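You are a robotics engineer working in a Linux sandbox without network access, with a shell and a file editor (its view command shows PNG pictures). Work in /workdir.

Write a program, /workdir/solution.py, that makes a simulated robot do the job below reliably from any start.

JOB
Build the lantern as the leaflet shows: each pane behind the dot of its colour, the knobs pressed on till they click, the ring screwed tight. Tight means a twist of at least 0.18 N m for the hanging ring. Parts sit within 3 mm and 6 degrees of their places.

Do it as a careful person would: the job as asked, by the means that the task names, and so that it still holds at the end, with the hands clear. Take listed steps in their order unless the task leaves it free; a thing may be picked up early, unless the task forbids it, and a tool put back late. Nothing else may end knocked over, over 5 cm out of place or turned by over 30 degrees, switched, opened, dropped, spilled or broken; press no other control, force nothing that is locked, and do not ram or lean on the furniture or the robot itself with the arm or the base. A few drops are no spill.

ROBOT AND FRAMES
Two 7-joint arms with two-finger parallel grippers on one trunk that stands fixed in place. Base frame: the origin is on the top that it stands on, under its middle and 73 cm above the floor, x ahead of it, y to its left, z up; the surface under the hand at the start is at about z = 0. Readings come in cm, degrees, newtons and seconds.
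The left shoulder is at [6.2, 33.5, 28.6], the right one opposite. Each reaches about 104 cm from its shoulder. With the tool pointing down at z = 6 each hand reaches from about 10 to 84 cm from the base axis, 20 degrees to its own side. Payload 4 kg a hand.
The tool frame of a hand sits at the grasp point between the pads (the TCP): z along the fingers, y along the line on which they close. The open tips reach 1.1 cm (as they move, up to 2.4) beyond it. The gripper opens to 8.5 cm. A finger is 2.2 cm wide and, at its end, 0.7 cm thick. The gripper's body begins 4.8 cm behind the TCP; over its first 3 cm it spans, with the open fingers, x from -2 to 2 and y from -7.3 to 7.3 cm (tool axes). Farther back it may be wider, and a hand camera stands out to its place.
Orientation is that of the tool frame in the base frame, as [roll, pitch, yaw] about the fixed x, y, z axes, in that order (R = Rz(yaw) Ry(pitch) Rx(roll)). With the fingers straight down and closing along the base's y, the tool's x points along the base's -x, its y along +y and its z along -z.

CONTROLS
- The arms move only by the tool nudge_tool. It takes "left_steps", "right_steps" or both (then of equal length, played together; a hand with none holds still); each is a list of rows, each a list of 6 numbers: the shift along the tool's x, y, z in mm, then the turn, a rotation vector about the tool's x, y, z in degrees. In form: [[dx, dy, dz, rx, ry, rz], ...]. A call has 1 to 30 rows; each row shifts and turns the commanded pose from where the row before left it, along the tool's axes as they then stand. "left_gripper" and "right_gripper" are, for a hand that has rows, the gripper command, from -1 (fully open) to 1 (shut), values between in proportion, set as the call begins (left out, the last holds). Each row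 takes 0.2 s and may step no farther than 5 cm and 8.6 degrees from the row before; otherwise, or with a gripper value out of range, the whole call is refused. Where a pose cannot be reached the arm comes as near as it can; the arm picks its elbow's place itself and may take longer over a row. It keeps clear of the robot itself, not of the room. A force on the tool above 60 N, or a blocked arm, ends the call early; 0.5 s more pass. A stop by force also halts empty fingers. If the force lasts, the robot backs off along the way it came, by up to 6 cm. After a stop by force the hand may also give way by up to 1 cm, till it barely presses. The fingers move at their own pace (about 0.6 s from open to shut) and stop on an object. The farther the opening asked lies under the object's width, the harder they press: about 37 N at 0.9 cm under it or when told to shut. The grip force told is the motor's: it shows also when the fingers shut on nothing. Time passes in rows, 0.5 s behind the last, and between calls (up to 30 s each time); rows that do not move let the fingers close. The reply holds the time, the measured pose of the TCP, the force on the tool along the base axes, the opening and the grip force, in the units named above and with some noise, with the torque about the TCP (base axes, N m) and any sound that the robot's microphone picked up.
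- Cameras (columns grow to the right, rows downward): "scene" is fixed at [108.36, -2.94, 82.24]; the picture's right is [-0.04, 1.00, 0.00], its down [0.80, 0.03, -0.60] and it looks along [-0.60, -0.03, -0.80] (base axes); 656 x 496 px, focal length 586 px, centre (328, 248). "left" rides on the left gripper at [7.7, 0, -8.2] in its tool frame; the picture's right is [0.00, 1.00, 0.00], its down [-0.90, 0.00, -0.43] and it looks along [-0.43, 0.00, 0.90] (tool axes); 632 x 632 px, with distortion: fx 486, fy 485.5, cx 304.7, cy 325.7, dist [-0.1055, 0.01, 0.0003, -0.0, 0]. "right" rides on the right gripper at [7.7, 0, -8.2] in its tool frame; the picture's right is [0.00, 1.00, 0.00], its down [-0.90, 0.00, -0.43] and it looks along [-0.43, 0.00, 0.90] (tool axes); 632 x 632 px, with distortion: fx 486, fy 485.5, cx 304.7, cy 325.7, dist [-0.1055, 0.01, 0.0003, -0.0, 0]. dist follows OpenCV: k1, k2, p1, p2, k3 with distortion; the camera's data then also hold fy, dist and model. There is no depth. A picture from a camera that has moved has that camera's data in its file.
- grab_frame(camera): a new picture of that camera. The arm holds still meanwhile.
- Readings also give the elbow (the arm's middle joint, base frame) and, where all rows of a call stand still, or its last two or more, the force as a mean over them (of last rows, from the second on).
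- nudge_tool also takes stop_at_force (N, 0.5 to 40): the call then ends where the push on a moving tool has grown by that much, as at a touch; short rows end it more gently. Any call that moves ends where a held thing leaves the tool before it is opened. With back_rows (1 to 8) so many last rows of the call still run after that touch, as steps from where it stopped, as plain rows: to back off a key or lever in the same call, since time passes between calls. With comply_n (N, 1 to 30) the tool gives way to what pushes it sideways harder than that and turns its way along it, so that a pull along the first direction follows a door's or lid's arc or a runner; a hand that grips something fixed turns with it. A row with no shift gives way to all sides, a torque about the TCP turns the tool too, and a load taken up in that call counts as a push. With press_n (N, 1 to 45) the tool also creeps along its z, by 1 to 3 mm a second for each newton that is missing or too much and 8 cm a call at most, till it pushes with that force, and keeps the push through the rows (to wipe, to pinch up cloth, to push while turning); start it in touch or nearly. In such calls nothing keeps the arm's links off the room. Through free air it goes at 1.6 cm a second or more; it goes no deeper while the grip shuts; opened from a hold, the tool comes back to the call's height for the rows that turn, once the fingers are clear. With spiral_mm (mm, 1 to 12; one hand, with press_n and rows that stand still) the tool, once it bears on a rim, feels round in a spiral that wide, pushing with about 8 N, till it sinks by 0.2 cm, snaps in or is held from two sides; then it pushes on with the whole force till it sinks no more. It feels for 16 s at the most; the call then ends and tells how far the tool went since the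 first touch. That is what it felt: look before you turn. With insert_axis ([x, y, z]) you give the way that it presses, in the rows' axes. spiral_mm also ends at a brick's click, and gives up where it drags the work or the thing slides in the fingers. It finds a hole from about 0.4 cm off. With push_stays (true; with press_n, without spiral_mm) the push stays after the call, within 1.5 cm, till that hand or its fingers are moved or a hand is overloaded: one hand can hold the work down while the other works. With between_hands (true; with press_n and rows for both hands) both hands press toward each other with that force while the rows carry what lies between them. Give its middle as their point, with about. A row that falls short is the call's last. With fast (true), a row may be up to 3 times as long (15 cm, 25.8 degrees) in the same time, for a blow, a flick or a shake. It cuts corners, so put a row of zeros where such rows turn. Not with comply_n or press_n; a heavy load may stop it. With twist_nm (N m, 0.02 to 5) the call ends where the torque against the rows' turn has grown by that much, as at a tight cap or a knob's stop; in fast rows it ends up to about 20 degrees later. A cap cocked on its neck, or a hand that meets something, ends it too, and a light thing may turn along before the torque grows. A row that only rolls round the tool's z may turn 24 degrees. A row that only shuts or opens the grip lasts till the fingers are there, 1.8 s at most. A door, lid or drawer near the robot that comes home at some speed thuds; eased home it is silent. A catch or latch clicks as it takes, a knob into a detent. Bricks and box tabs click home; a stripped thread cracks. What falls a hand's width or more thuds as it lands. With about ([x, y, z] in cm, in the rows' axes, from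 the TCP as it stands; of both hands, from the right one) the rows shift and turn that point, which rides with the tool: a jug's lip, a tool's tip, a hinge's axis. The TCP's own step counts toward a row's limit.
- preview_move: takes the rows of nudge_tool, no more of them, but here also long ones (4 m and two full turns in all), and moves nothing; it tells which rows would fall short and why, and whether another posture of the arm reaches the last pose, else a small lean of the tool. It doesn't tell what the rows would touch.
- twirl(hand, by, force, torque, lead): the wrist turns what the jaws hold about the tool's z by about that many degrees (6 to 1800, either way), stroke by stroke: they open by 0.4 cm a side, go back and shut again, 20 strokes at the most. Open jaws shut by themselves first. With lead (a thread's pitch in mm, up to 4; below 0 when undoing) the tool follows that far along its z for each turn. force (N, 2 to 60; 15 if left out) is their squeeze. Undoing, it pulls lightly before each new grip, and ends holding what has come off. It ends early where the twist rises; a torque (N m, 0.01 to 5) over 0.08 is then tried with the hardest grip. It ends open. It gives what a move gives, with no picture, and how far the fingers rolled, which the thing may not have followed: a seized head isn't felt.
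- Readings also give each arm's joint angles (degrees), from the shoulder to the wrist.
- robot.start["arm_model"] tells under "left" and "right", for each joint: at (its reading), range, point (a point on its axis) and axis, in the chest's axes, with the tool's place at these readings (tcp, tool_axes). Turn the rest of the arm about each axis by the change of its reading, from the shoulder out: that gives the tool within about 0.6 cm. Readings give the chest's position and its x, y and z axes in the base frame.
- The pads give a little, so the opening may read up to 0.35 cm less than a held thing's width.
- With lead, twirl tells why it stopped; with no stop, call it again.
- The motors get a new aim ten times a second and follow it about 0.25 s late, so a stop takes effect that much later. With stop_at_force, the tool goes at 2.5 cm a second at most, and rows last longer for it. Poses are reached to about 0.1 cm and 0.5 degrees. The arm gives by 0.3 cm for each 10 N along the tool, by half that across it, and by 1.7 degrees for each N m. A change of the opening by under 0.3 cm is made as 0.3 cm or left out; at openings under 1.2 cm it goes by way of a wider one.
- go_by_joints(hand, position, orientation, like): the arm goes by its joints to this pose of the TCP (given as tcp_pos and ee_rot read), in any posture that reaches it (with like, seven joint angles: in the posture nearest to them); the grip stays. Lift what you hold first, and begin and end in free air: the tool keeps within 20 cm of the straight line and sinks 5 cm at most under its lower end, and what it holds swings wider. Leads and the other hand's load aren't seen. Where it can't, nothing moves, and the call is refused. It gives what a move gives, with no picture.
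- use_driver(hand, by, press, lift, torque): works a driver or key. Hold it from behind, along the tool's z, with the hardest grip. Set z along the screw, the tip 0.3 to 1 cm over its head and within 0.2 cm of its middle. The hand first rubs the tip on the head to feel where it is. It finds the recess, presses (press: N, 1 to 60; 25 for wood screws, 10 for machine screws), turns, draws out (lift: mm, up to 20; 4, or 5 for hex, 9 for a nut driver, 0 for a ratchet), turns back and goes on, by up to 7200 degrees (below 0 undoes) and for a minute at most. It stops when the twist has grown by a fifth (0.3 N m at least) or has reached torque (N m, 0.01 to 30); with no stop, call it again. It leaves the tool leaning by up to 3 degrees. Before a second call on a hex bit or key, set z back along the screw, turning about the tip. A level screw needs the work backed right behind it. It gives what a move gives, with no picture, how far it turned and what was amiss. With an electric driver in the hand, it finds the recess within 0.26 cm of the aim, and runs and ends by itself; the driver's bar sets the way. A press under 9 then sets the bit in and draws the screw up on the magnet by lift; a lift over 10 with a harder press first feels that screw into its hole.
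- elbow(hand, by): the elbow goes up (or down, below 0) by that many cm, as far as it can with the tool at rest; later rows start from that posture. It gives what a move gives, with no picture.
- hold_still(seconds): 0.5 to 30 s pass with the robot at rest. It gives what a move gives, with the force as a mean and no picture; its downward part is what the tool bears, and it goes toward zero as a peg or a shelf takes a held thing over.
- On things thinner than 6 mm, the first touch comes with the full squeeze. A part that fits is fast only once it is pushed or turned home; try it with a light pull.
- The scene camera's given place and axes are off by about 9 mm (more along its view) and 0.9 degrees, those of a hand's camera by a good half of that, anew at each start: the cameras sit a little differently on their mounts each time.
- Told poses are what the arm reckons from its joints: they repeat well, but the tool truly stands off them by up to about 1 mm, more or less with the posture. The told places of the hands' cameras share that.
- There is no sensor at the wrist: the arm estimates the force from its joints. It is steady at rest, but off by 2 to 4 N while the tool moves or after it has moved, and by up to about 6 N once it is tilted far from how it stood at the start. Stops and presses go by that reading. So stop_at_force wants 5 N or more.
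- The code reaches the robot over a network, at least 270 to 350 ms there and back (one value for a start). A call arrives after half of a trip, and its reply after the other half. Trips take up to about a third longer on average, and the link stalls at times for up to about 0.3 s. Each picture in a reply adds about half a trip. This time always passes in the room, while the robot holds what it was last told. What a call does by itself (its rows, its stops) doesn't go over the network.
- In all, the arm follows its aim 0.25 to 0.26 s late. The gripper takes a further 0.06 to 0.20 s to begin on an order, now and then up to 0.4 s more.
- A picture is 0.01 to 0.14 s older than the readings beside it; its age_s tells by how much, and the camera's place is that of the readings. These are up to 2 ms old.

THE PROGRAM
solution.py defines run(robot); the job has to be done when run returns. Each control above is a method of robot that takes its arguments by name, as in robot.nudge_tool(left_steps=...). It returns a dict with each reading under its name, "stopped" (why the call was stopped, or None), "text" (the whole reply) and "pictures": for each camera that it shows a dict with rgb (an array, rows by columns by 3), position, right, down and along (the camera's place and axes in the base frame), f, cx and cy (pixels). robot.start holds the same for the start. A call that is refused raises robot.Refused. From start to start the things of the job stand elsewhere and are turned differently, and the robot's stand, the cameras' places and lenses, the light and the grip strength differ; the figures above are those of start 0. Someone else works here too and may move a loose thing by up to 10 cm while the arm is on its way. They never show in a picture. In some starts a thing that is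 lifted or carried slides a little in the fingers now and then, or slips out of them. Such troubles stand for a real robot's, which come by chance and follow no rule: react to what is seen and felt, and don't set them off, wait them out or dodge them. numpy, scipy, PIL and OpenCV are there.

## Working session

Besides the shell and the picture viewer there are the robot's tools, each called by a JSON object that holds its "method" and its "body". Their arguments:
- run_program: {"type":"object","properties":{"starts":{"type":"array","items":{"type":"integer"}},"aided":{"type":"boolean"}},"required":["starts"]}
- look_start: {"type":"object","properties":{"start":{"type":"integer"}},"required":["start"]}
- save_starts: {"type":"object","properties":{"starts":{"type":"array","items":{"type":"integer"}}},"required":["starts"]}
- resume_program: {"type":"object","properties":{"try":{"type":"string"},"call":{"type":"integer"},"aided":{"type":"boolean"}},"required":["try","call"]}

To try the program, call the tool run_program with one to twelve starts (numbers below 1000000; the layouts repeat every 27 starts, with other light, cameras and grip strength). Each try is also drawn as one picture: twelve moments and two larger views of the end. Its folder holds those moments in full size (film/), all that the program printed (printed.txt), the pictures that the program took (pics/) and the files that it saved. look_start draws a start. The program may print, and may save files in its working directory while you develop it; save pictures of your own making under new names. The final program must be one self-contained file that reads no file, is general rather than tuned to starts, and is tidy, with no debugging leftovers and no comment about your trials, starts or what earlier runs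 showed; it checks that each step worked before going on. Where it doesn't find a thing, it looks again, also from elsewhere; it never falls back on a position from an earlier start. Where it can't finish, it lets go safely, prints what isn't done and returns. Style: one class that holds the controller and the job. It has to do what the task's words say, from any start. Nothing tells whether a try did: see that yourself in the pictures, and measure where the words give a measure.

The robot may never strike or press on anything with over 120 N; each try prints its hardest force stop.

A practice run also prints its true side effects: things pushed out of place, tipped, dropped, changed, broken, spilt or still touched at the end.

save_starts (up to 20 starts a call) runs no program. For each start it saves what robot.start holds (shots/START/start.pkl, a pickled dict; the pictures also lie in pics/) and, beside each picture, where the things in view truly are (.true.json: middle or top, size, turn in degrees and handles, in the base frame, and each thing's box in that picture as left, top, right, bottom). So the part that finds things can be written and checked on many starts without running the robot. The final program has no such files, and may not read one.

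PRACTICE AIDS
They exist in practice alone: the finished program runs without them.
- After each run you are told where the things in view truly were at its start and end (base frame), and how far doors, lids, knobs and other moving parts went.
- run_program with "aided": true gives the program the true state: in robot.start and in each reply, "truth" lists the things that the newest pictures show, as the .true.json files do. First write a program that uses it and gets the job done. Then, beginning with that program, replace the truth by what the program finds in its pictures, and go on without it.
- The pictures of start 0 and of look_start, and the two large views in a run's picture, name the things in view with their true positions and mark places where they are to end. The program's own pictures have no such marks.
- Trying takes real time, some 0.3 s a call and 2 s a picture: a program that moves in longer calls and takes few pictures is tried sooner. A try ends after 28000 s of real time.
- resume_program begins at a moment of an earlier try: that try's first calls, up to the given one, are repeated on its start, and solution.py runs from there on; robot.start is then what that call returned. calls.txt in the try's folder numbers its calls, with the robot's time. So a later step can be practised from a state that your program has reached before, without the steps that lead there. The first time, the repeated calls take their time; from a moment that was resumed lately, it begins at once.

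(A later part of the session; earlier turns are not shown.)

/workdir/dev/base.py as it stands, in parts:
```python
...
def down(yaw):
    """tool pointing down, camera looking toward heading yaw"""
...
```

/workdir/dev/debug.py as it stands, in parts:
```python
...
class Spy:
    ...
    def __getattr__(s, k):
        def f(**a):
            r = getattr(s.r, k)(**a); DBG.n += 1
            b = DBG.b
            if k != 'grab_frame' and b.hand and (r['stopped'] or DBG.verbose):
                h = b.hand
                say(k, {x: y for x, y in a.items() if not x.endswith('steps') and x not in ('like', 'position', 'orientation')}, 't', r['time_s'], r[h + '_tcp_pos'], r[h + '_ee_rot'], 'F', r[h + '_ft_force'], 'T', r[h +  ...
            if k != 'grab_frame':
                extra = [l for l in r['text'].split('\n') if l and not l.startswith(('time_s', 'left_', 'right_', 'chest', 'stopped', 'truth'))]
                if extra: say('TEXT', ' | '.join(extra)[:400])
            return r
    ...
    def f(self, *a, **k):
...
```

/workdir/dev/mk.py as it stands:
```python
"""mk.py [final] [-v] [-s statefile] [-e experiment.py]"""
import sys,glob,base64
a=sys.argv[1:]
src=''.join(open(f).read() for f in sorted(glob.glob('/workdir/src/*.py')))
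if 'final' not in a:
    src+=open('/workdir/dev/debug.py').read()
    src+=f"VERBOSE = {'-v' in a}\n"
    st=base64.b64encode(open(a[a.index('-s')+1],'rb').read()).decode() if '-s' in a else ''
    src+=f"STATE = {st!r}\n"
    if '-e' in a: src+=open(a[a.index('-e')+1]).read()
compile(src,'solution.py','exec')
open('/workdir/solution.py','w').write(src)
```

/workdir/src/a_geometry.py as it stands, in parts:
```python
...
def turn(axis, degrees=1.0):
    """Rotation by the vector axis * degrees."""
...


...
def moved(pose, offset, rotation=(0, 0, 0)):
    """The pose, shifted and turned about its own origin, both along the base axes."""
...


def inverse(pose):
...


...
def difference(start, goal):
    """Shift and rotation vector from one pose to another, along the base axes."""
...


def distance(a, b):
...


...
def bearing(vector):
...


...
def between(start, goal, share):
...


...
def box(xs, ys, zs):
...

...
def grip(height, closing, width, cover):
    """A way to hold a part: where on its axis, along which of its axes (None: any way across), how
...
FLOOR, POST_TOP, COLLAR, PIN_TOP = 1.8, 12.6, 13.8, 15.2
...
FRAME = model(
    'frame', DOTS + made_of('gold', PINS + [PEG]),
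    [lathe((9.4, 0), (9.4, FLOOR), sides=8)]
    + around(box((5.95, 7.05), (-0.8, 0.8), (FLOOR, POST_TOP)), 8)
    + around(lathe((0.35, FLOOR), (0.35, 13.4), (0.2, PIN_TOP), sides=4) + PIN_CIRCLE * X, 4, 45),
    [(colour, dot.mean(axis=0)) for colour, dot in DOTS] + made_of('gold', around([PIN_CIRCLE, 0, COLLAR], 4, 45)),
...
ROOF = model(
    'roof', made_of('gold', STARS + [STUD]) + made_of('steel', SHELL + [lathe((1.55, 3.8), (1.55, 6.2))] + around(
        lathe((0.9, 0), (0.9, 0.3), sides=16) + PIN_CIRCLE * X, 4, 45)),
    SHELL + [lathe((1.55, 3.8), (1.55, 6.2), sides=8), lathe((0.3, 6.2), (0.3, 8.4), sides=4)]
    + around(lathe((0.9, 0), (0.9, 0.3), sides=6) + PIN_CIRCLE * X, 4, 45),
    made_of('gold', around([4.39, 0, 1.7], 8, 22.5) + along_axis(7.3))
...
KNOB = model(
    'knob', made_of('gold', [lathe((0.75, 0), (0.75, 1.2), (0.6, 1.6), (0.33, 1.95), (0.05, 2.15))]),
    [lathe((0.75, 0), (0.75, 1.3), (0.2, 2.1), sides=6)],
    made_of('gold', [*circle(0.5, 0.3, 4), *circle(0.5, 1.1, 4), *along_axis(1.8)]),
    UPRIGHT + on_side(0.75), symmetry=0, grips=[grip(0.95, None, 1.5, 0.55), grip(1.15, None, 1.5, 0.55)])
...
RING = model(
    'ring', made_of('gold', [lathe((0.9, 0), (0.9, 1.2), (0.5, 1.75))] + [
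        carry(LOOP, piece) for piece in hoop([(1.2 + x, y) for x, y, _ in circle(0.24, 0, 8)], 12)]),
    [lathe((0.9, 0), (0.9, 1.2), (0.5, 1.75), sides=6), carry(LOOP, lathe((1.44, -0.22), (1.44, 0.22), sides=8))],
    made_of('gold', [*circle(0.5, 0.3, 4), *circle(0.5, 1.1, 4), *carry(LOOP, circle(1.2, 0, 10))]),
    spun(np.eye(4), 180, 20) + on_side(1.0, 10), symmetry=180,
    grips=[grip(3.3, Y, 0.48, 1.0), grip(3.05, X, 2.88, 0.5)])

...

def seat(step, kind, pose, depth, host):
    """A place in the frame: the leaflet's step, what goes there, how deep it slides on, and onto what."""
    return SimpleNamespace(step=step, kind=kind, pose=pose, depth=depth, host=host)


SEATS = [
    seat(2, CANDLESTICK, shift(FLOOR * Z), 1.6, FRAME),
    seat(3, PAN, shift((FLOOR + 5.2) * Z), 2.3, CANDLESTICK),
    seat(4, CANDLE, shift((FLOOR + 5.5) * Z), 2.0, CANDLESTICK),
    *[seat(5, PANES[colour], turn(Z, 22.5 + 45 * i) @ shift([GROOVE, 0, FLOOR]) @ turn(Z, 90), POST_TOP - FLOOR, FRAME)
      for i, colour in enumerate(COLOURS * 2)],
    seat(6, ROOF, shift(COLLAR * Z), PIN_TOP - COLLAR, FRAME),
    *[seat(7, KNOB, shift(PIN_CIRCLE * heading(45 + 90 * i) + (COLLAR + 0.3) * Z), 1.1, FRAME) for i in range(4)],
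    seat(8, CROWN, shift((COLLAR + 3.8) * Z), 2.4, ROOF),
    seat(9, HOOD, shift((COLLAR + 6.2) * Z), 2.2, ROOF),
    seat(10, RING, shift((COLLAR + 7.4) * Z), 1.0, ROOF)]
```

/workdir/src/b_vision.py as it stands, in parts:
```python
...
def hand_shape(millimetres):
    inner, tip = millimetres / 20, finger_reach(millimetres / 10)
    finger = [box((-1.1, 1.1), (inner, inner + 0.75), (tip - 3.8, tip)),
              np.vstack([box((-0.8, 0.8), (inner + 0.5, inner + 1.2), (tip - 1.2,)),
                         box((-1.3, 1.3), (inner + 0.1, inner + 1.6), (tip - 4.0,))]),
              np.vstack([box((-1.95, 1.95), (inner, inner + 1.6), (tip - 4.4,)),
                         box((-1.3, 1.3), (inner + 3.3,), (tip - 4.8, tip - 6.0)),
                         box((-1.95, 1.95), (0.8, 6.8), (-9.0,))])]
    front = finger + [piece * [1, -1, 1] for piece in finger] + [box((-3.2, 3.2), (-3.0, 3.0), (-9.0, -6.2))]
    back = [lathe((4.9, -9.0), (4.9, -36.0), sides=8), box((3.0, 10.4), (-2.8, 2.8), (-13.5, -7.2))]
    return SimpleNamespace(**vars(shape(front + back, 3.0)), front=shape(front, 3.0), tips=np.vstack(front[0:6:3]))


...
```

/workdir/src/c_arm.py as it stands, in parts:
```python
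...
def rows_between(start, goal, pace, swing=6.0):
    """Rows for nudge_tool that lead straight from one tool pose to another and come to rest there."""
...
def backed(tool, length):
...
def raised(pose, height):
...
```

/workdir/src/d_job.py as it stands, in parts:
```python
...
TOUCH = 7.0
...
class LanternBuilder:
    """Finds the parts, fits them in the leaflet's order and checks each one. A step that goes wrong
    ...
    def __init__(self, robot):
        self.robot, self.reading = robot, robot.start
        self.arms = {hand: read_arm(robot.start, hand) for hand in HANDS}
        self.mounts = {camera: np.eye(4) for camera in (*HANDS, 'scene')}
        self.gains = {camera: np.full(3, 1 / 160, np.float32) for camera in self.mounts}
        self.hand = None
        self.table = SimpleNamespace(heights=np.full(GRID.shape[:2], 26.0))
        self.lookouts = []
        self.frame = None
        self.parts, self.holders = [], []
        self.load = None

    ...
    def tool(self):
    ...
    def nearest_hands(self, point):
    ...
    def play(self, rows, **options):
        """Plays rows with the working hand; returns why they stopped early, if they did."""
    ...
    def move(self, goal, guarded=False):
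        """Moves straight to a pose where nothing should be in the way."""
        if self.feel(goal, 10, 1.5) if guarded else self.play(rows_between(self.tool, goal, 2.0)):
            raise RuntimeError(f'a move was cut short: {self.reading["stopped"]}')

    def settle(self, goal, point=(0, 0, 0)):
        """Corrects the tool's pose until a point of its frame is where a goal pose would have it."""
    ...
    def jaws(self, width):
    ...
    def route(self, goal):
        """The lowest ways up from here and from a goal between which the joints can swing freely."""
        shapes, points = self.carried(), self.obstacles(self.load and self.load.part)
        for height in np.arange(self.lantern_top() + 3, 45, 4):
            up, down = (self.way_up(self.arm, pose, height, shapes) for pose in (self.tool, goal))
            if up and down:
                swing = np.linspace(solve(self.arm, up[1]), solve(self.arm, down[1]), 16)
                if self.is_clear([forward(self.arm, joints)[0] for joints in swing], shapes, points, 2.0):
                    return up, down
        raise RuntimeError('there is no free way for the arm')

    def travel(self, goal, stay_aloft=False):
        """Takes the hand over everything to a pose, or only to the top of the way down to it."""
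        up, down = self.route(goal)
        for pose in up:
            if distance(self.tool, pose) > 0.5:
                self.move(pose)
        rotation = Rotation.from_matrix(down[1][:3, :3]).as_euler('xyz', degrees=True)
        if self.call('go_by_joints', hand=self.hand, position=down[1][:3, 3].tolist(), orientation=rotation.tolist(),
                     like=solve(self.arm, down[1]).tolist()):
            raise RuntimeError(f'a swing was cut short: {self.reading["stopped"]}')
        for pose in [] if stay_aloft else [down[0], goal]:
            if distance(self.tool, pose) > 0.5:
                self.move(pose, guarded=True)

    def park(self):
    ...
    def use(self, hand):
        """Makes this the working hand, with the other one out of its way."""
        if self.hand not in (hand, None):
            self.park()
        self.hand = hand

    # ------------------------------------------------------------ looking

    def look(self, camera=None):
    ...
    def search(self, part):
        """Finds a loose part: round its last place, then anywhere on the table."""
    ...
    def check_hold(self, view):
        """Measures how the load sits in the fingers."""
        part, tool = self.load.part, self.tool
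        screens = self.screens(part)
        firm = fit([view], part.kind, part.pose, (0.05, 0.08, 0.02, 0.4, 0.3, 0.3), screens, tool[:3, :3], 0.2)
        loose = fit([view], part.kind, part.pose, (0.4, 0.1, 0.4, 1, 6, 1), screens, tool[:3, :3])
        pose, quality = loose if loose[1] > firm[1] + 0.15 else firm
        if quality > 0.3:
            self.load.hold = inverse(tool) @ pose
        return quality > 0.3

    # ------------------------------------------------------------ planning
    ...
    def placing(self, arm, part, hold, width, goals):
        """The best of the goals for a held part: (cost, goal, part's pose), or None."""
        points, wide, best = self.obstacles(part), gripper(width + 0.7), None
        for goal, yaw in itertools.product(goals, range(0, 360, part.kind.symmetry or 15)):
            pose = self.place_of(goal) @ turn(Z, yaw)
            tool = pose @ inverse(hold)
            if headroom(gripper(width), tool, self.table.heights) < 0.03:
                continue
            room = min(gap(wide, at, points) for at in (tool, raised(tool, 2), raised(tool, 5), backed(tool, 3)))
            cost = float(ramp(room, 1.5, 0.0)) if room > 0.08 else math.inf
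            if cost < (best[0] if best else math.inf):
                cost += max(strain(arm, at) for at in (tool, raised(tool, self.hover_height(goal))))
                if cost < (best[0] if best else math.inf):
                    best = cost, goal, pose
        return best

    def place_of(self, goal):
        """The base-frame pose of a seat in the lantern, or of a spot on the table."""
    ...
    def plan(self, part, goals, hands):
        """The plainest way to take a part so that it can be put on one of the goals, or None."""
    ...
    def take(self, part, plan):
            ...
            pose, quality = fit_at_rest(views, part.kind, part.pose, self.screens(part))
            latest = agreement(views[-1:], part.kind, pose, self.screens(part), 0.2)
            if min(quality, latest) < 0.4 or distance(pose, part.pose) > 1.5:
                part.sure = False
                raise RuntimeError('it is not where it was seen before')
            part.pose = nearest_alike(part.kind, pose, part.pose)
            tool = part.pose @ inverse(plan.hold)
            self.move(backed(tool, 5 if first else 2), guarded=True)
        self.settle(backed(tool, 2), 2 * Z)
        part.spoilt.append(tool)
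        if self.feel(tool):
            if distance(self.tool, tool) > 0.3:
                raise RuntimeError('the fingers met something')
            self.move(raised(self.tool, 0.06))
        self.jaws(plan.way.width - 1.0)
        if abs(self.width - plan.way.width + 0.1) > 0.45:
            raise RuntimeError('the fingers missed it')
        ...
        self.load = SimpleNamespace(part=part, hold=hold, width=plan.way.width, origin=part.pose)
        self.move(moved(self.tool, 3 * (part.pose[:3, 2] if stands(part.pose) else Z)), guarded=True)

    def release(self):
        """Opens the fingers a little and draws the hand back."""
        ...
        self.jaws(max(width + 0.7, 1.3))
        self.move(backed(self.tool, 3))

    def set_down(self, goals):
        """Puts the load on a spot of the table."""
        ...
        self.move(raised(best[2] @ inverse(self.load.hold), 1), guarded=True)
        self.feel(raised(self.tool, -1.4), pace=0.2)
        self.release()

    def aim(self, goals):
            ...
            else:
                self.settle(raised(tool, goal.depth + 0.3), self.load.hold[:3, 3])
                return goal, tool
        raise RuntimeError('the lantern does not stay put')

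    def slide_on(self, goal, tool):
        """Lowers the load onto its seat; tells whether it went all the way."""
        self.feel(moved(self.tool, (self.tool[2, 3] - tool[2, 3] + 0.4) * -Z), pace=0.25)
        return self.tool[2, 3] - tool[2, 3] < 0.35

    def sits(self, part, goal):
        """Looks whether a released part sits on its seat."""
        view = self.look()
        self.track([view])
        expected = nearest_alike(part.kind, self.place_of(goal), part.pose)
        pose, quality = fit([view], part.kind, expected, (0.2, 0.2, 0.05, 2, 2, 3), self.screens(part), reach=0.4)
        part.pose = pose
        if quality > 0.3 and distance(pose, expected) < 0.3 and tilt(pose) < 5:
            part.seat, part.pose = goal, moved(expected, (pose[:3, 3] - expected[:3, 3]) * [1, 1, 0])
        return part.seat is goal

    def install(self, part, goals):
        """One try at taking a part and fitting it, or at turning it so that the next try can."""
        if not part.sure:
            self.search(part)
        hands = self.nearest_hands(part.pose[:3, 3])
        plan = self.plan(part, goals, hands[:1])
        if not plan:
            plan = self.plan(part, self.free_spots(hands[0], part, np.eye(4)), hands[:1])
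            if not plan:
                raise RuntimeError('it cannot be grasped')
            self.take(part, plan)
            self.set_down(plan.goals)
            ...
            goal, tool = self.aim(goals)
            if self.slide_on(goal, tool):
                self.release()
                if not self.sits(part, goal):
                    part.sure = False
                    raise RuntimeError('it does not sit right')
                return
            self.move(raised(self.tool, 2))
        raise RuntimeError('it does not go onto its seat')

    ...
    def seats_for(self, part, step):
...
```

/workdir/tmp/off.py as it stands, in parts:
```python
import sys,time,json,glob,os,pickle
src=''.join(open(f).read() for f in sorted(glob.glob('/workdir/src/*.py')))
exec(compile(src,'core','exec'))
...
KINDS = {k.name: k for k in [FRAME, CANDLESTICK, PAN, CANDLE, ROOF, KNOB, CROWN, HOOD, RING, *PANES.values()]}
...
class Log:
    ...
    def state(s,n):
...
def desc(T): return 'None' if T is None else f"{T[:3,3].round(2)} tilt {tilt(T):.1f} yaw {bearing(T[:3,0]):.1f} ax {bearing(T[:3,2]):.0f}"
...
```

```bash
cd /workdir && cat > tmp/ed.py <<'E'
def edit(path, *pairs):
    p='/workdir/'+path; s=open(p).read()
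    for a,b in zip(pairs[::2],pairs[1::2]):
        assert s.count(a)==1, (s.count(a), a)
        s=s.replace(a,b)
    open(p,'w').write(s)
def method(name, new, path='src/d_job.py', indent='    '):
    "replace a def (method or function) by new text"
    import re
    p='/workdir/'+path; s=open(p).read()
    m=re.search(r'^'+indent+r'def '+name+r'\(.*?(?=^'+(indent+r'(?:def |@|# ---)|^\S' if indent else r'(?!\s|$)')+r'|\Z)', s, re.S|re.M)
    assert m, name
    old=m.group(0); tail=old[len(old.rstrip('\n')):]
    s=s[:m.start()]+(new.strip('\n')+tail if new.strip() else '')+s[m.end():]
    open(p,'w').write(s)
E
python - <<'E'
exec(open('/workdir/tmp/ed.py').read())
edit('src/b_vision.py',
"""              np.vstack([box((-1.95, 1.95), (inner, inner + 1.6), (tip - 4.4,)),
                         box((-1.3, 1.3), (inner + 3.3,), (tip - 4.8, tip - 6.0)),
                         box((-1.95, 1.95), (0.8, 6.8), (-9.0,))])]
""",
"""              np.vstack([box((-1.95, 1.95), (inner, inner + 1.6), (tip - 4.4,)), box((-1.95, 1.95), (0.8, 3.8), (-9.0,))]),
              np.vstack([box((-1.35, 1.35), (inner, inner + 1.6), (tip - 4.0,)),
                         box((-1.35, 1.35), (inner + 3.3,), (tip - 4.8, tip - 6.0)),
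                         box((-1.35, 1.35), (0.8, 6.8), (-9.0,))])]
""", "front[0:6:3]", "front[0:8:4]")
edit('src/d_job.py', "        self.hand = None\n", "        self.hand = self.aimed = None\n")
method('feel', '''
    def glide(self, goal, pace, **options):
        """Moves straight toward a pose, keeping track of where the hand is told to be; tells whether
        the move was stopped."""
        offset = goal[:3, 3] - self.aimed[:3, 3]
        stopped = self.play(rows_between(self.aimed, goal, pace), **options)
        if stopped:
            goal = between(self.aimed, goal, (self.tool - self.aimed)[:3, 3] @ offset / (offset @ offset + 1e-9))
        astray = distance(goal, self.tool) > 0.4 or np.linalg.norm(difference(goal, self.tool)[1]) > 2
        self.aimed = self.tool if astray else goal
        return bool(stopped)

    def feel(self, goal, force=TOUCH, pace=0.5):
        """Moves straight toward a pose until something resists; tells whether something did."""
        return self.glide(goal, pace, stop_at_force=force)
''')
edit('src/d_job.py', "self.play(rows_between(self.tool, goal, 2.0)):", "self.glide(goal, 2.0):",
"""            raise RuntimeError(f'a swing was cut short: {self.reading["stopped"]}')
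""", """            self.aimed = self.tool
            raise RuntimeError(f'a swing was cut short: {self.reading["stopped"]}')
        self.aimed = down[1]
""",
"""            self.park()
        self.hand = hand
""", """            self.park()
        if self.hand != hand:
            self.hand = hand
            self.aimed = self.tool
""",
"(self.tool, goal))\n            if up and down", "(self.aimed, goal))\n            if up and down",
"        self.settle(backed(tool, 2), 2 * Z)\n", "",
"                self.settle(raised(tool, goal.depth + 0.3), self.load.hold[:3, 3])\n", "",
"self.move(raised(self.tool, 0.06))", "self.move(raised(self.aimed, 0.06))",
"self.move(moved(self.tool, 3 * (part", "self.move(moved(self.aimed, 3 * (part",
"        self.move(backed(self.tool, 3))\n\n    def set_down", "        self.move(backed(self.aimed, 3))\n\n    def set_down",
"self.feel(raised(self.tool, -1.4), pace=0.2)", "self.feel(raised(self.aimed, -1.4), pace=0.2)",
"self.move(raised(self.tool, 2))", "self.move(raised(self.aimed, 2))",
"            self.move(backed(self.tool, 3))", "            self.move(backed(self.aimed, 3))",
"""        for goal, yaw in itertools.product(goals, range(0, 360, part.kind.symmetry or 15)):
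""", """        yaws = np.arange(0, 360, part.kind.symmetry or 22.5) - (0 if part.kind.symmetry else bearing(hold[1, :3]))
        for goal, yaw in itertools.product(goals, yaws):
""",
"""        pose, quality = loose if loose[1] > firm[1] + 0.15 else firm
        if quality > 0.3:
            self.load.hold = inverse(tool) @ pose
        return quality > 0.3
""", """        if loose[1] > max(firm[1] + 0.15, 0.3):
            self.load.hold = inverse(tool) @ loose[0]
        return max(firm[1], loose[1]) > 0.3
""",
"part.seat, part.pose = goal, moved(expected, (pose[:3, 3] - expected[:3, 3]) * [1, 1, 0])",
"part.seat, part.pose = goal, moved(self.place_of(goal), (pose - expected)[:3, 3] * [1, 1, 0])",
"""            if self.slide_on(goal, tool):
                self.release()
""", """            if self.slide_on(goal, tool):
                if part.kind is KNOB:
                    self.press_home()
                if part.kind is RING:
                    self.screw_tight()
                self.release()
""")
method('settle','')
method('slide_on', '''
    def slide_on(self, goal, tool):
        """Lowers the load onto its seat, feeling round if it lands on a rim; tells whether it went on."""
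        self.feel(raised(tool, -0.4), pace=0.25)
        if (self.tool - tool)[2, 3] > goal.slack:
            self.play([[0.0] * 6] * 2, press_n=8, spiral_mm=3, insert_axis=(-self.tool[2, :3]).tolist())
            self.aimed = self.tool
            self.feel(raised(self.aimed, (tool - self.aimed)[2, 3] - 0.4), pace=0.25)
        return (self.tool - tool)[2, 3] < goal.slack

    def press_home(self):
        for force in (15, 25, 40):
            self.feel(raised(self.aimed, -2), force, pace=0.25)
            if 'click' in self.reading['text']:
                return

    def screw_tight(self):
        for _ in range(20):
            self.jaws(0)
            stopped = self.play([[0, 0, 0, 0, 0, 6.0]] * 30, press_n=8, twist_nm=0.4)
            self.aimed = self.tool
            if stopped:
                return
            self.jaws(4.0)
            self.move(self.aimed @ turn(Z, -90))
            self.move(self.aimed @ turn(Z, -90))
''')
edit('src/a_geometry.py', "def seat(step, kind, pose, depth, host):", "def seat(step, kind, pose, depth, host, slack=0.35):",
"depth=depth, host=host)", "depth=depth, host=host, slack=slack)",
"(COLLAR + 0.3) * Z), 1.1, FRAME)", "(COLLAR + 0.3) * Z), 1.1, FRAME, 0.75)",
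"(COLLAR + 7.4) * Z), 1.0, ROOF)", "(COLLAR + 7.4) * Z), 1.0, ROOF, 1.3)")
edit('dev/debug.py', "'stopped', 'truth'))]", "'stopped', 'truth', 'left joints', 'right joints'))]",
"(r['stopped'] or '')[:150])", "(r['stopped'] or '').replace('the force on the tool changed by as much as was asked', 'FORCE').split('; the commanded pose now lies')[0][:250])")
E
cat > tmp/t6.py <<'E'
exec(open('/workdir/tmp/off.py').read())
def builder(run,n):
    L=Log(run); st=L.state(n); b=LanternBuilder.__new__(LanternBuilder)
    def thing(d): return SimpleNamespace(**{**d, 'kind': KINDS[d['kind']], 'seat': None if d['seat'] is None else SEATS[d['seat']]})
    vars(b).update(st['d']); b.frame = thing(st['frame']); b.parts = [thing(p) for p in st['parts']]; b.load = None
    return b
if __name__=='__main__':
  for run,n in (('011_start0',63),('011_start4',int(sorted(glob.glob('/workdir/runs/011_start4/**/state_*',recursive=True),key=lambda f:int(f.split('_')[-1][:-2]))[0].split('_')[-1][:-2]))):
    b=builder(run,n)
    for step in range(2,11):
        while waiting := [part for part in b.parts if not part.seat and b.seats_for(part, step)]:
            part=min(waiting,key=b.turn_of); t=time.time(); goals=b.seats_for(part,step)
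            r=b.plan(part,goals,b.nearest_hands(part.pose[:3,3])[:1])
            g=goals[0]
            if r:
                c,g,pose=b.placing(b.arms[r.hand],part,r.hold,r.way.width,goals)
            print(part.kind.name,desc(part.pose),r and f'cost {r.cost:.2f} (place {c:.2f}) {r.hand} h {r.way.height} hold {r.hold[:3, 3].round(2)} axis {r.hold[:3, 2].round(2)}','%.1fs'%(time.time()-t))
            part.seat=g; part.pose=b.place_of(g)
E
python tmp/t6.py
```

```text
candlestick [37.34 12.68  0.78] tilt 0.0 yaw 9.3 ax 140 cost 0.46 (place 0.44) left h 6.85 hold [-0.    0.    8.03] axis [ 0. -0. -1.] 0.6s
drip pan [40.7  22.22  0.79] tilt 0.0 yaw 3.1 ax -152 cost 1.28 (place 0.87) left h 0.65 hold [-0.    0.    2.17] axis [ 0. -0. -1.] 2.2s
candle [25.38 18.01  0.83] tilt 0.0 yaw -24.7 ax 81 cost 1.16 (place 0.44) left h 3.9 hold [1.01 0.   5.38] axis [-0.26 -0.   -0.97] 2.3s
red pane [ 57.01 -27.13   0.8 ] tilt 0.0 yaw 135.1 ax 13 cost 0.71 (place 0.71) right h 11.0 hold [ 0.    0.   12.62] axis [ 0. -0. -1.] 0.2s
green pane [ 58.98 -20.96   0.79] tilt 0.0 yaw 135.2 ax -123 cost 0.71 (place 0.71) right h 11.0 hold [-0.   -0.   12.62] axis [-0. -0. -1.] 0.2s
blue pane [ 64.05 -34.24   0.8 ] tilt 0.0 yaw 134.2 ax 27 cost 0.71 (place 0.71) right h 11.0 hold [ 0.   -0.   12.62] axis [-0. -0. -1.] 0.2s
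yellow pane [ 66.02 -28.04   0.78] tilt 0.0 yaw 134.7 ax -144 cost 0.71 (place 0.71) right h 11.0 hold [ 0.    0.   12.62] axis [ 0. -0. -1.] 0.2s
red pane [ 65.28 -18.91   0.97] tilt 0.7 yaw 134.3 ax -140 cost 0.71 (place 0.71) right h 11.0 hold [-0.   -0.   12.62] axis [ 0. -0. -1.] 0.1s
green pane [ 67.21 -12.77   0.79] tilt 0.0 yaw 132.3 ax 171 cost 0.71 (place 0.71) right h 11.0 hold [ 0.    0.   12.62] axis [ 0. -0. -1.] 0.1s
blue pane [ 72.24 -26.04   0.8 ] tilt 0.0 yaw 134.5 ax 2 cost 0.71 (place 0.71) right h 11.0 hold [ 0.    0.   12.62] axis [-0. -0. -1.] 0.1s
yellow pane [ 74.16 -19.78   0.79] tilt 0.0 yaw 135.1 ax -127 cost 1.21 (place 0.71) right h 11.0 hold [-2.85  0.   12.24] axis [ 0.26 -0.   -0.97] 0.3s
roof [14.61 12.03  0.86] tilt 0.0 yaw 45.5 ax 166 cost 0.84 (place 0.00) left h 5.2 hold [ 1.35 -0.    6.37] axis [-0.26  0.   -0.97] 0.7s
knob [ 74.77 -12.52   1.56] tilt 93.0 yaw -179.7 ax 90 cost 2.38 (place 1.12) right h 0.95 hold [0.95 0.   1.83] axis [-1.   -0.    0.05] 4.8s
knob [69.66 -6.67  0.79] tilt 0.0 yaw 33.8 ax -127 cost 0.72 (place 0.72) right h 0.95 hold [ 0.   -0.    2.83] axis [ 0. -0. -1.] 2.1s
knob [ 77.46 -14.49   0.8 ] tilt 0.0 yaw -24.6 ax 163 cost 1.26 (place 0.76) right h 0.95 hold [-0.25  0.    2.79] axis [ 0.26 -0.   -0.97] 2.7s
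knob [ 81.33 -18.39   0.8 ] tilt 0.0 yaw 8.0 ax 161 cost 1.28 (place 0.78) right h 0.95 hold [-0.25  0.    2.79] axis [ 0.26 -0.   -0.97] 1.8s
crown [31.37 25.47  0.82] tilt 0.0 yaw 14.0 ax -88 cost 1.90 (place 0.76) left h 0.65 hold [0.17 0.   2.61] axis [-0.26  0.   -0.97] 1.9s
smoke hood [24.47 31.09  0.82] tilt 0.0 yaw -7.1 ax -64 cost 2.73 (place 0.30) left h 0.4 hold [0.95 0.   2.26] axis [-0.5  -0.   -0.87] 0.8s
ring [28.84  5.13  0.79] tilt 0.0 yaw 143.5 ax 38 cost 0.71 (place 0.00) left h 3.05 hold [ 0.   -0.    4.91] axis [ 0. -0. -1.] 0.1s
candlestick [50.62  9.48  0.79] tilt 0.0 yaw 1.1 ax 172 cost 0.44 (place 0.44) left h 6.85 hold [0.   0.   8.03] axis [ 0.  0. -1.] 0.5s
drip pan [60.23  9.7   0.75] tilt 0.0 yaw -0.9 ax -169 cost 0.87 (place 0.87) left h 0.65 hold [0.   0.   2.17] axis [-0. -0. -1.] 1.0s
candle [45.48  8.29  0.81] tilt 0.0 yaw -1.9 ax 106 cost 0.24 (place 0.24) left h 3.9 hold [-0.    0.    5.51] axis [ 0. -0. -1.] 0.2s
red pane [ 35.94 -34.32   0.72] tilt 1.3 yaw 90.4 ax -13 cost 0.87 (place 0.71) right h 11.0 hold [ 0.    0.   12.62] axis [ 0. -0. -1.] 0.2s
blue pane [ 35.88 -44.17   0.97] tilt 2.4 yaw 90.3 ax -50 cost 0.76 (place 0.71) right h 11.0 hold [ 0.   -0.   12.62] axis [ 0.  0. -1.] 0.2s
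green pane [ 41.95 -31.51   0.76] tilt 0.0 yaw 91.5 ax -2 cost 0.71 (place 0.71) right h 11.0 hold [-0.   -0.   12.62] axis [-0. -0. -1.] 0.2s
yellow pane [ 41.96 -41.35   0.78] tilt 0.0 yaw 89.7 ax 3 cost 0.71 (place 0.71) right h 11.0 hold [-0.    0.   12.62] axis [ 0. -0. -1.] 0.2s
yellow pane [ 53.33 -41.34   0.76] tilt 1.2 yaw 90.0 ax -5 cost 0.71 (place 0.71) right h 11.0 hold [ 0.   -0.   12.62] axis [ 0. -0. -1.] 0.1sTraceback (most recent call last):
  File "/workdir/tmp/t6.py", line 13, in <module>
    r=b.plan(part,goals,b.nearest_hands(part.pose[:3,3])[:1])
                                        ~~~~~~~~~^^^^^^
TypeError: 'NoneType' object is not subscriptable
```

```bash
cd /workdir && grep "= spot" runs/011_start4/printed.txt | cut -c1-150; python - <<'E'
exec(open('/workdir/tmp/ed.py').read())
edit('src/a_geometry.py', "grips=[grip(3.3, Y, 0.48, 1.0), grip(3.05, X, 2.88, 0.5)])", "grips=[grip(3.3, Y, 0.48, 1.0)])")
E
python dev/mk.py -v; (for i in $(seq 1 30); do sleep 60; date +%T; top -bn1 | head -12 | tail -10; done > tmp/top.txt 2>&1 &)
```

```text
[59]  = spot roof True (42.84 31.33 0.73 tilt 6.5 yaw 9.1 ax 92) q 0.83 [3.4s cpu, sim 146.2, real 174]
[59]  = spot candlestick True (50.62 9.48 0.79 tilt 0.0 yaw 1.1 ax 172) q 0.94 [2.6s cpu, sim 146.2, real 177]
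[59]  = spot drip pan True (60.23 9.70 0.75 tilt 0.0 yaw -0.9 ax -169) q 0.98 [1.5s cpu, sim 146.2, real 178]
[59]  = spot red pane False None q 0.54 [2.5s cpu, sim 146.2, real 181]
[59]  = spot yellow pane True (53.33 -41.34 0.76 tilt 1.2 yaw 90.0 ax -5) q 0.59 [2.5s cpu, sim 146.2, real 183]
[59]  = spot green pane True (41.95 -31.51 0.76 tilt 0.0 yaw 91.5 ax -2) q 0.58 [2.6s cpu, sim 146.2, real 186]
[59]  = spot blue pane True (35.88 -44.17 0.97 tilt 2.4 yaw 90.3 ax -50) q 0.58 [2.6s cpu, sim 146.2, real 188]
[59]  = spot red pane True (35.94 -34.32 0.72 tilt 1.3 yaw 90.4 ax -13) q 0.56 [2.7s cpu, sim 146.2, real 191]
[59]  = spot yellow pane True (41.96 -41.35 0.78 tilt 0.0 yaw 89.7 ax 3) q 0.60 [2.8s cpu, sim 146.2, real 194]
[59]  = spot green pane False None q 0.50 [3.0s cpu, sim 146.2, real 197]
[59]  = spot blue pane False None q 0.47 [2.9s cpu, sim 146.2, real 200]
[59]  = spot crown True (57.89 39.36 -0.01 tilt 0.0 yaw 13.3 ax -107) q 0.95 [2.5s cpu, sim 146.2, real 202]
[59]  = spot smoke hood True (60.98 19.75 0.81 tilt 0.0 yaw 3.9 ax -136) q 0.90 [1.8s cpu, sim 146.2, real 204]
[59]  = spot candle True (45.48 8.29 0.81 tilt 0.0 yaw -1.9 ax 106) q 0.67 [2.2s cpu, sim 146.2, real 206]
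[59]  = spot ring True (39.46 7.92 0.78 tilt 0.0 yaw 93.9 ax -154) q 0.84 [3.3s cpu, sim 146.2, real 210]
[59]  = spot knob True (59.65 -28.91 0.80 tilt 0.0 yaw -20.9 ax 61) q 0.82 [2.1s cpu, sim 146.2, real 212]
[59]  = spot knob True (59.61 -34.43 0.80 tilt 0.0 yaw 11.1 ax 56) q 0.78 [2.1s cpu, sim 146.2, real 214]
[59]  = spot knob True (59.57 -45.42 0.80 tilt 0.0 yaw 2.8 ax -29) q 0.78 [2.0s cpu, sim 146.2, real 216]
[59]  = spot knob True (59.54 -39.92 0.80 tilt 0.0 yaw 6.9 ax 103) q 0.75 [2.0s cpu, sim 146.2, real 218]
[139]   = spot drip pan True (48.10 -59.96 -0.05 tilt 0.0 yaw -0.7 ax -154) q 0.97 [0.4s cpu, sim 401.0, real 578]
```

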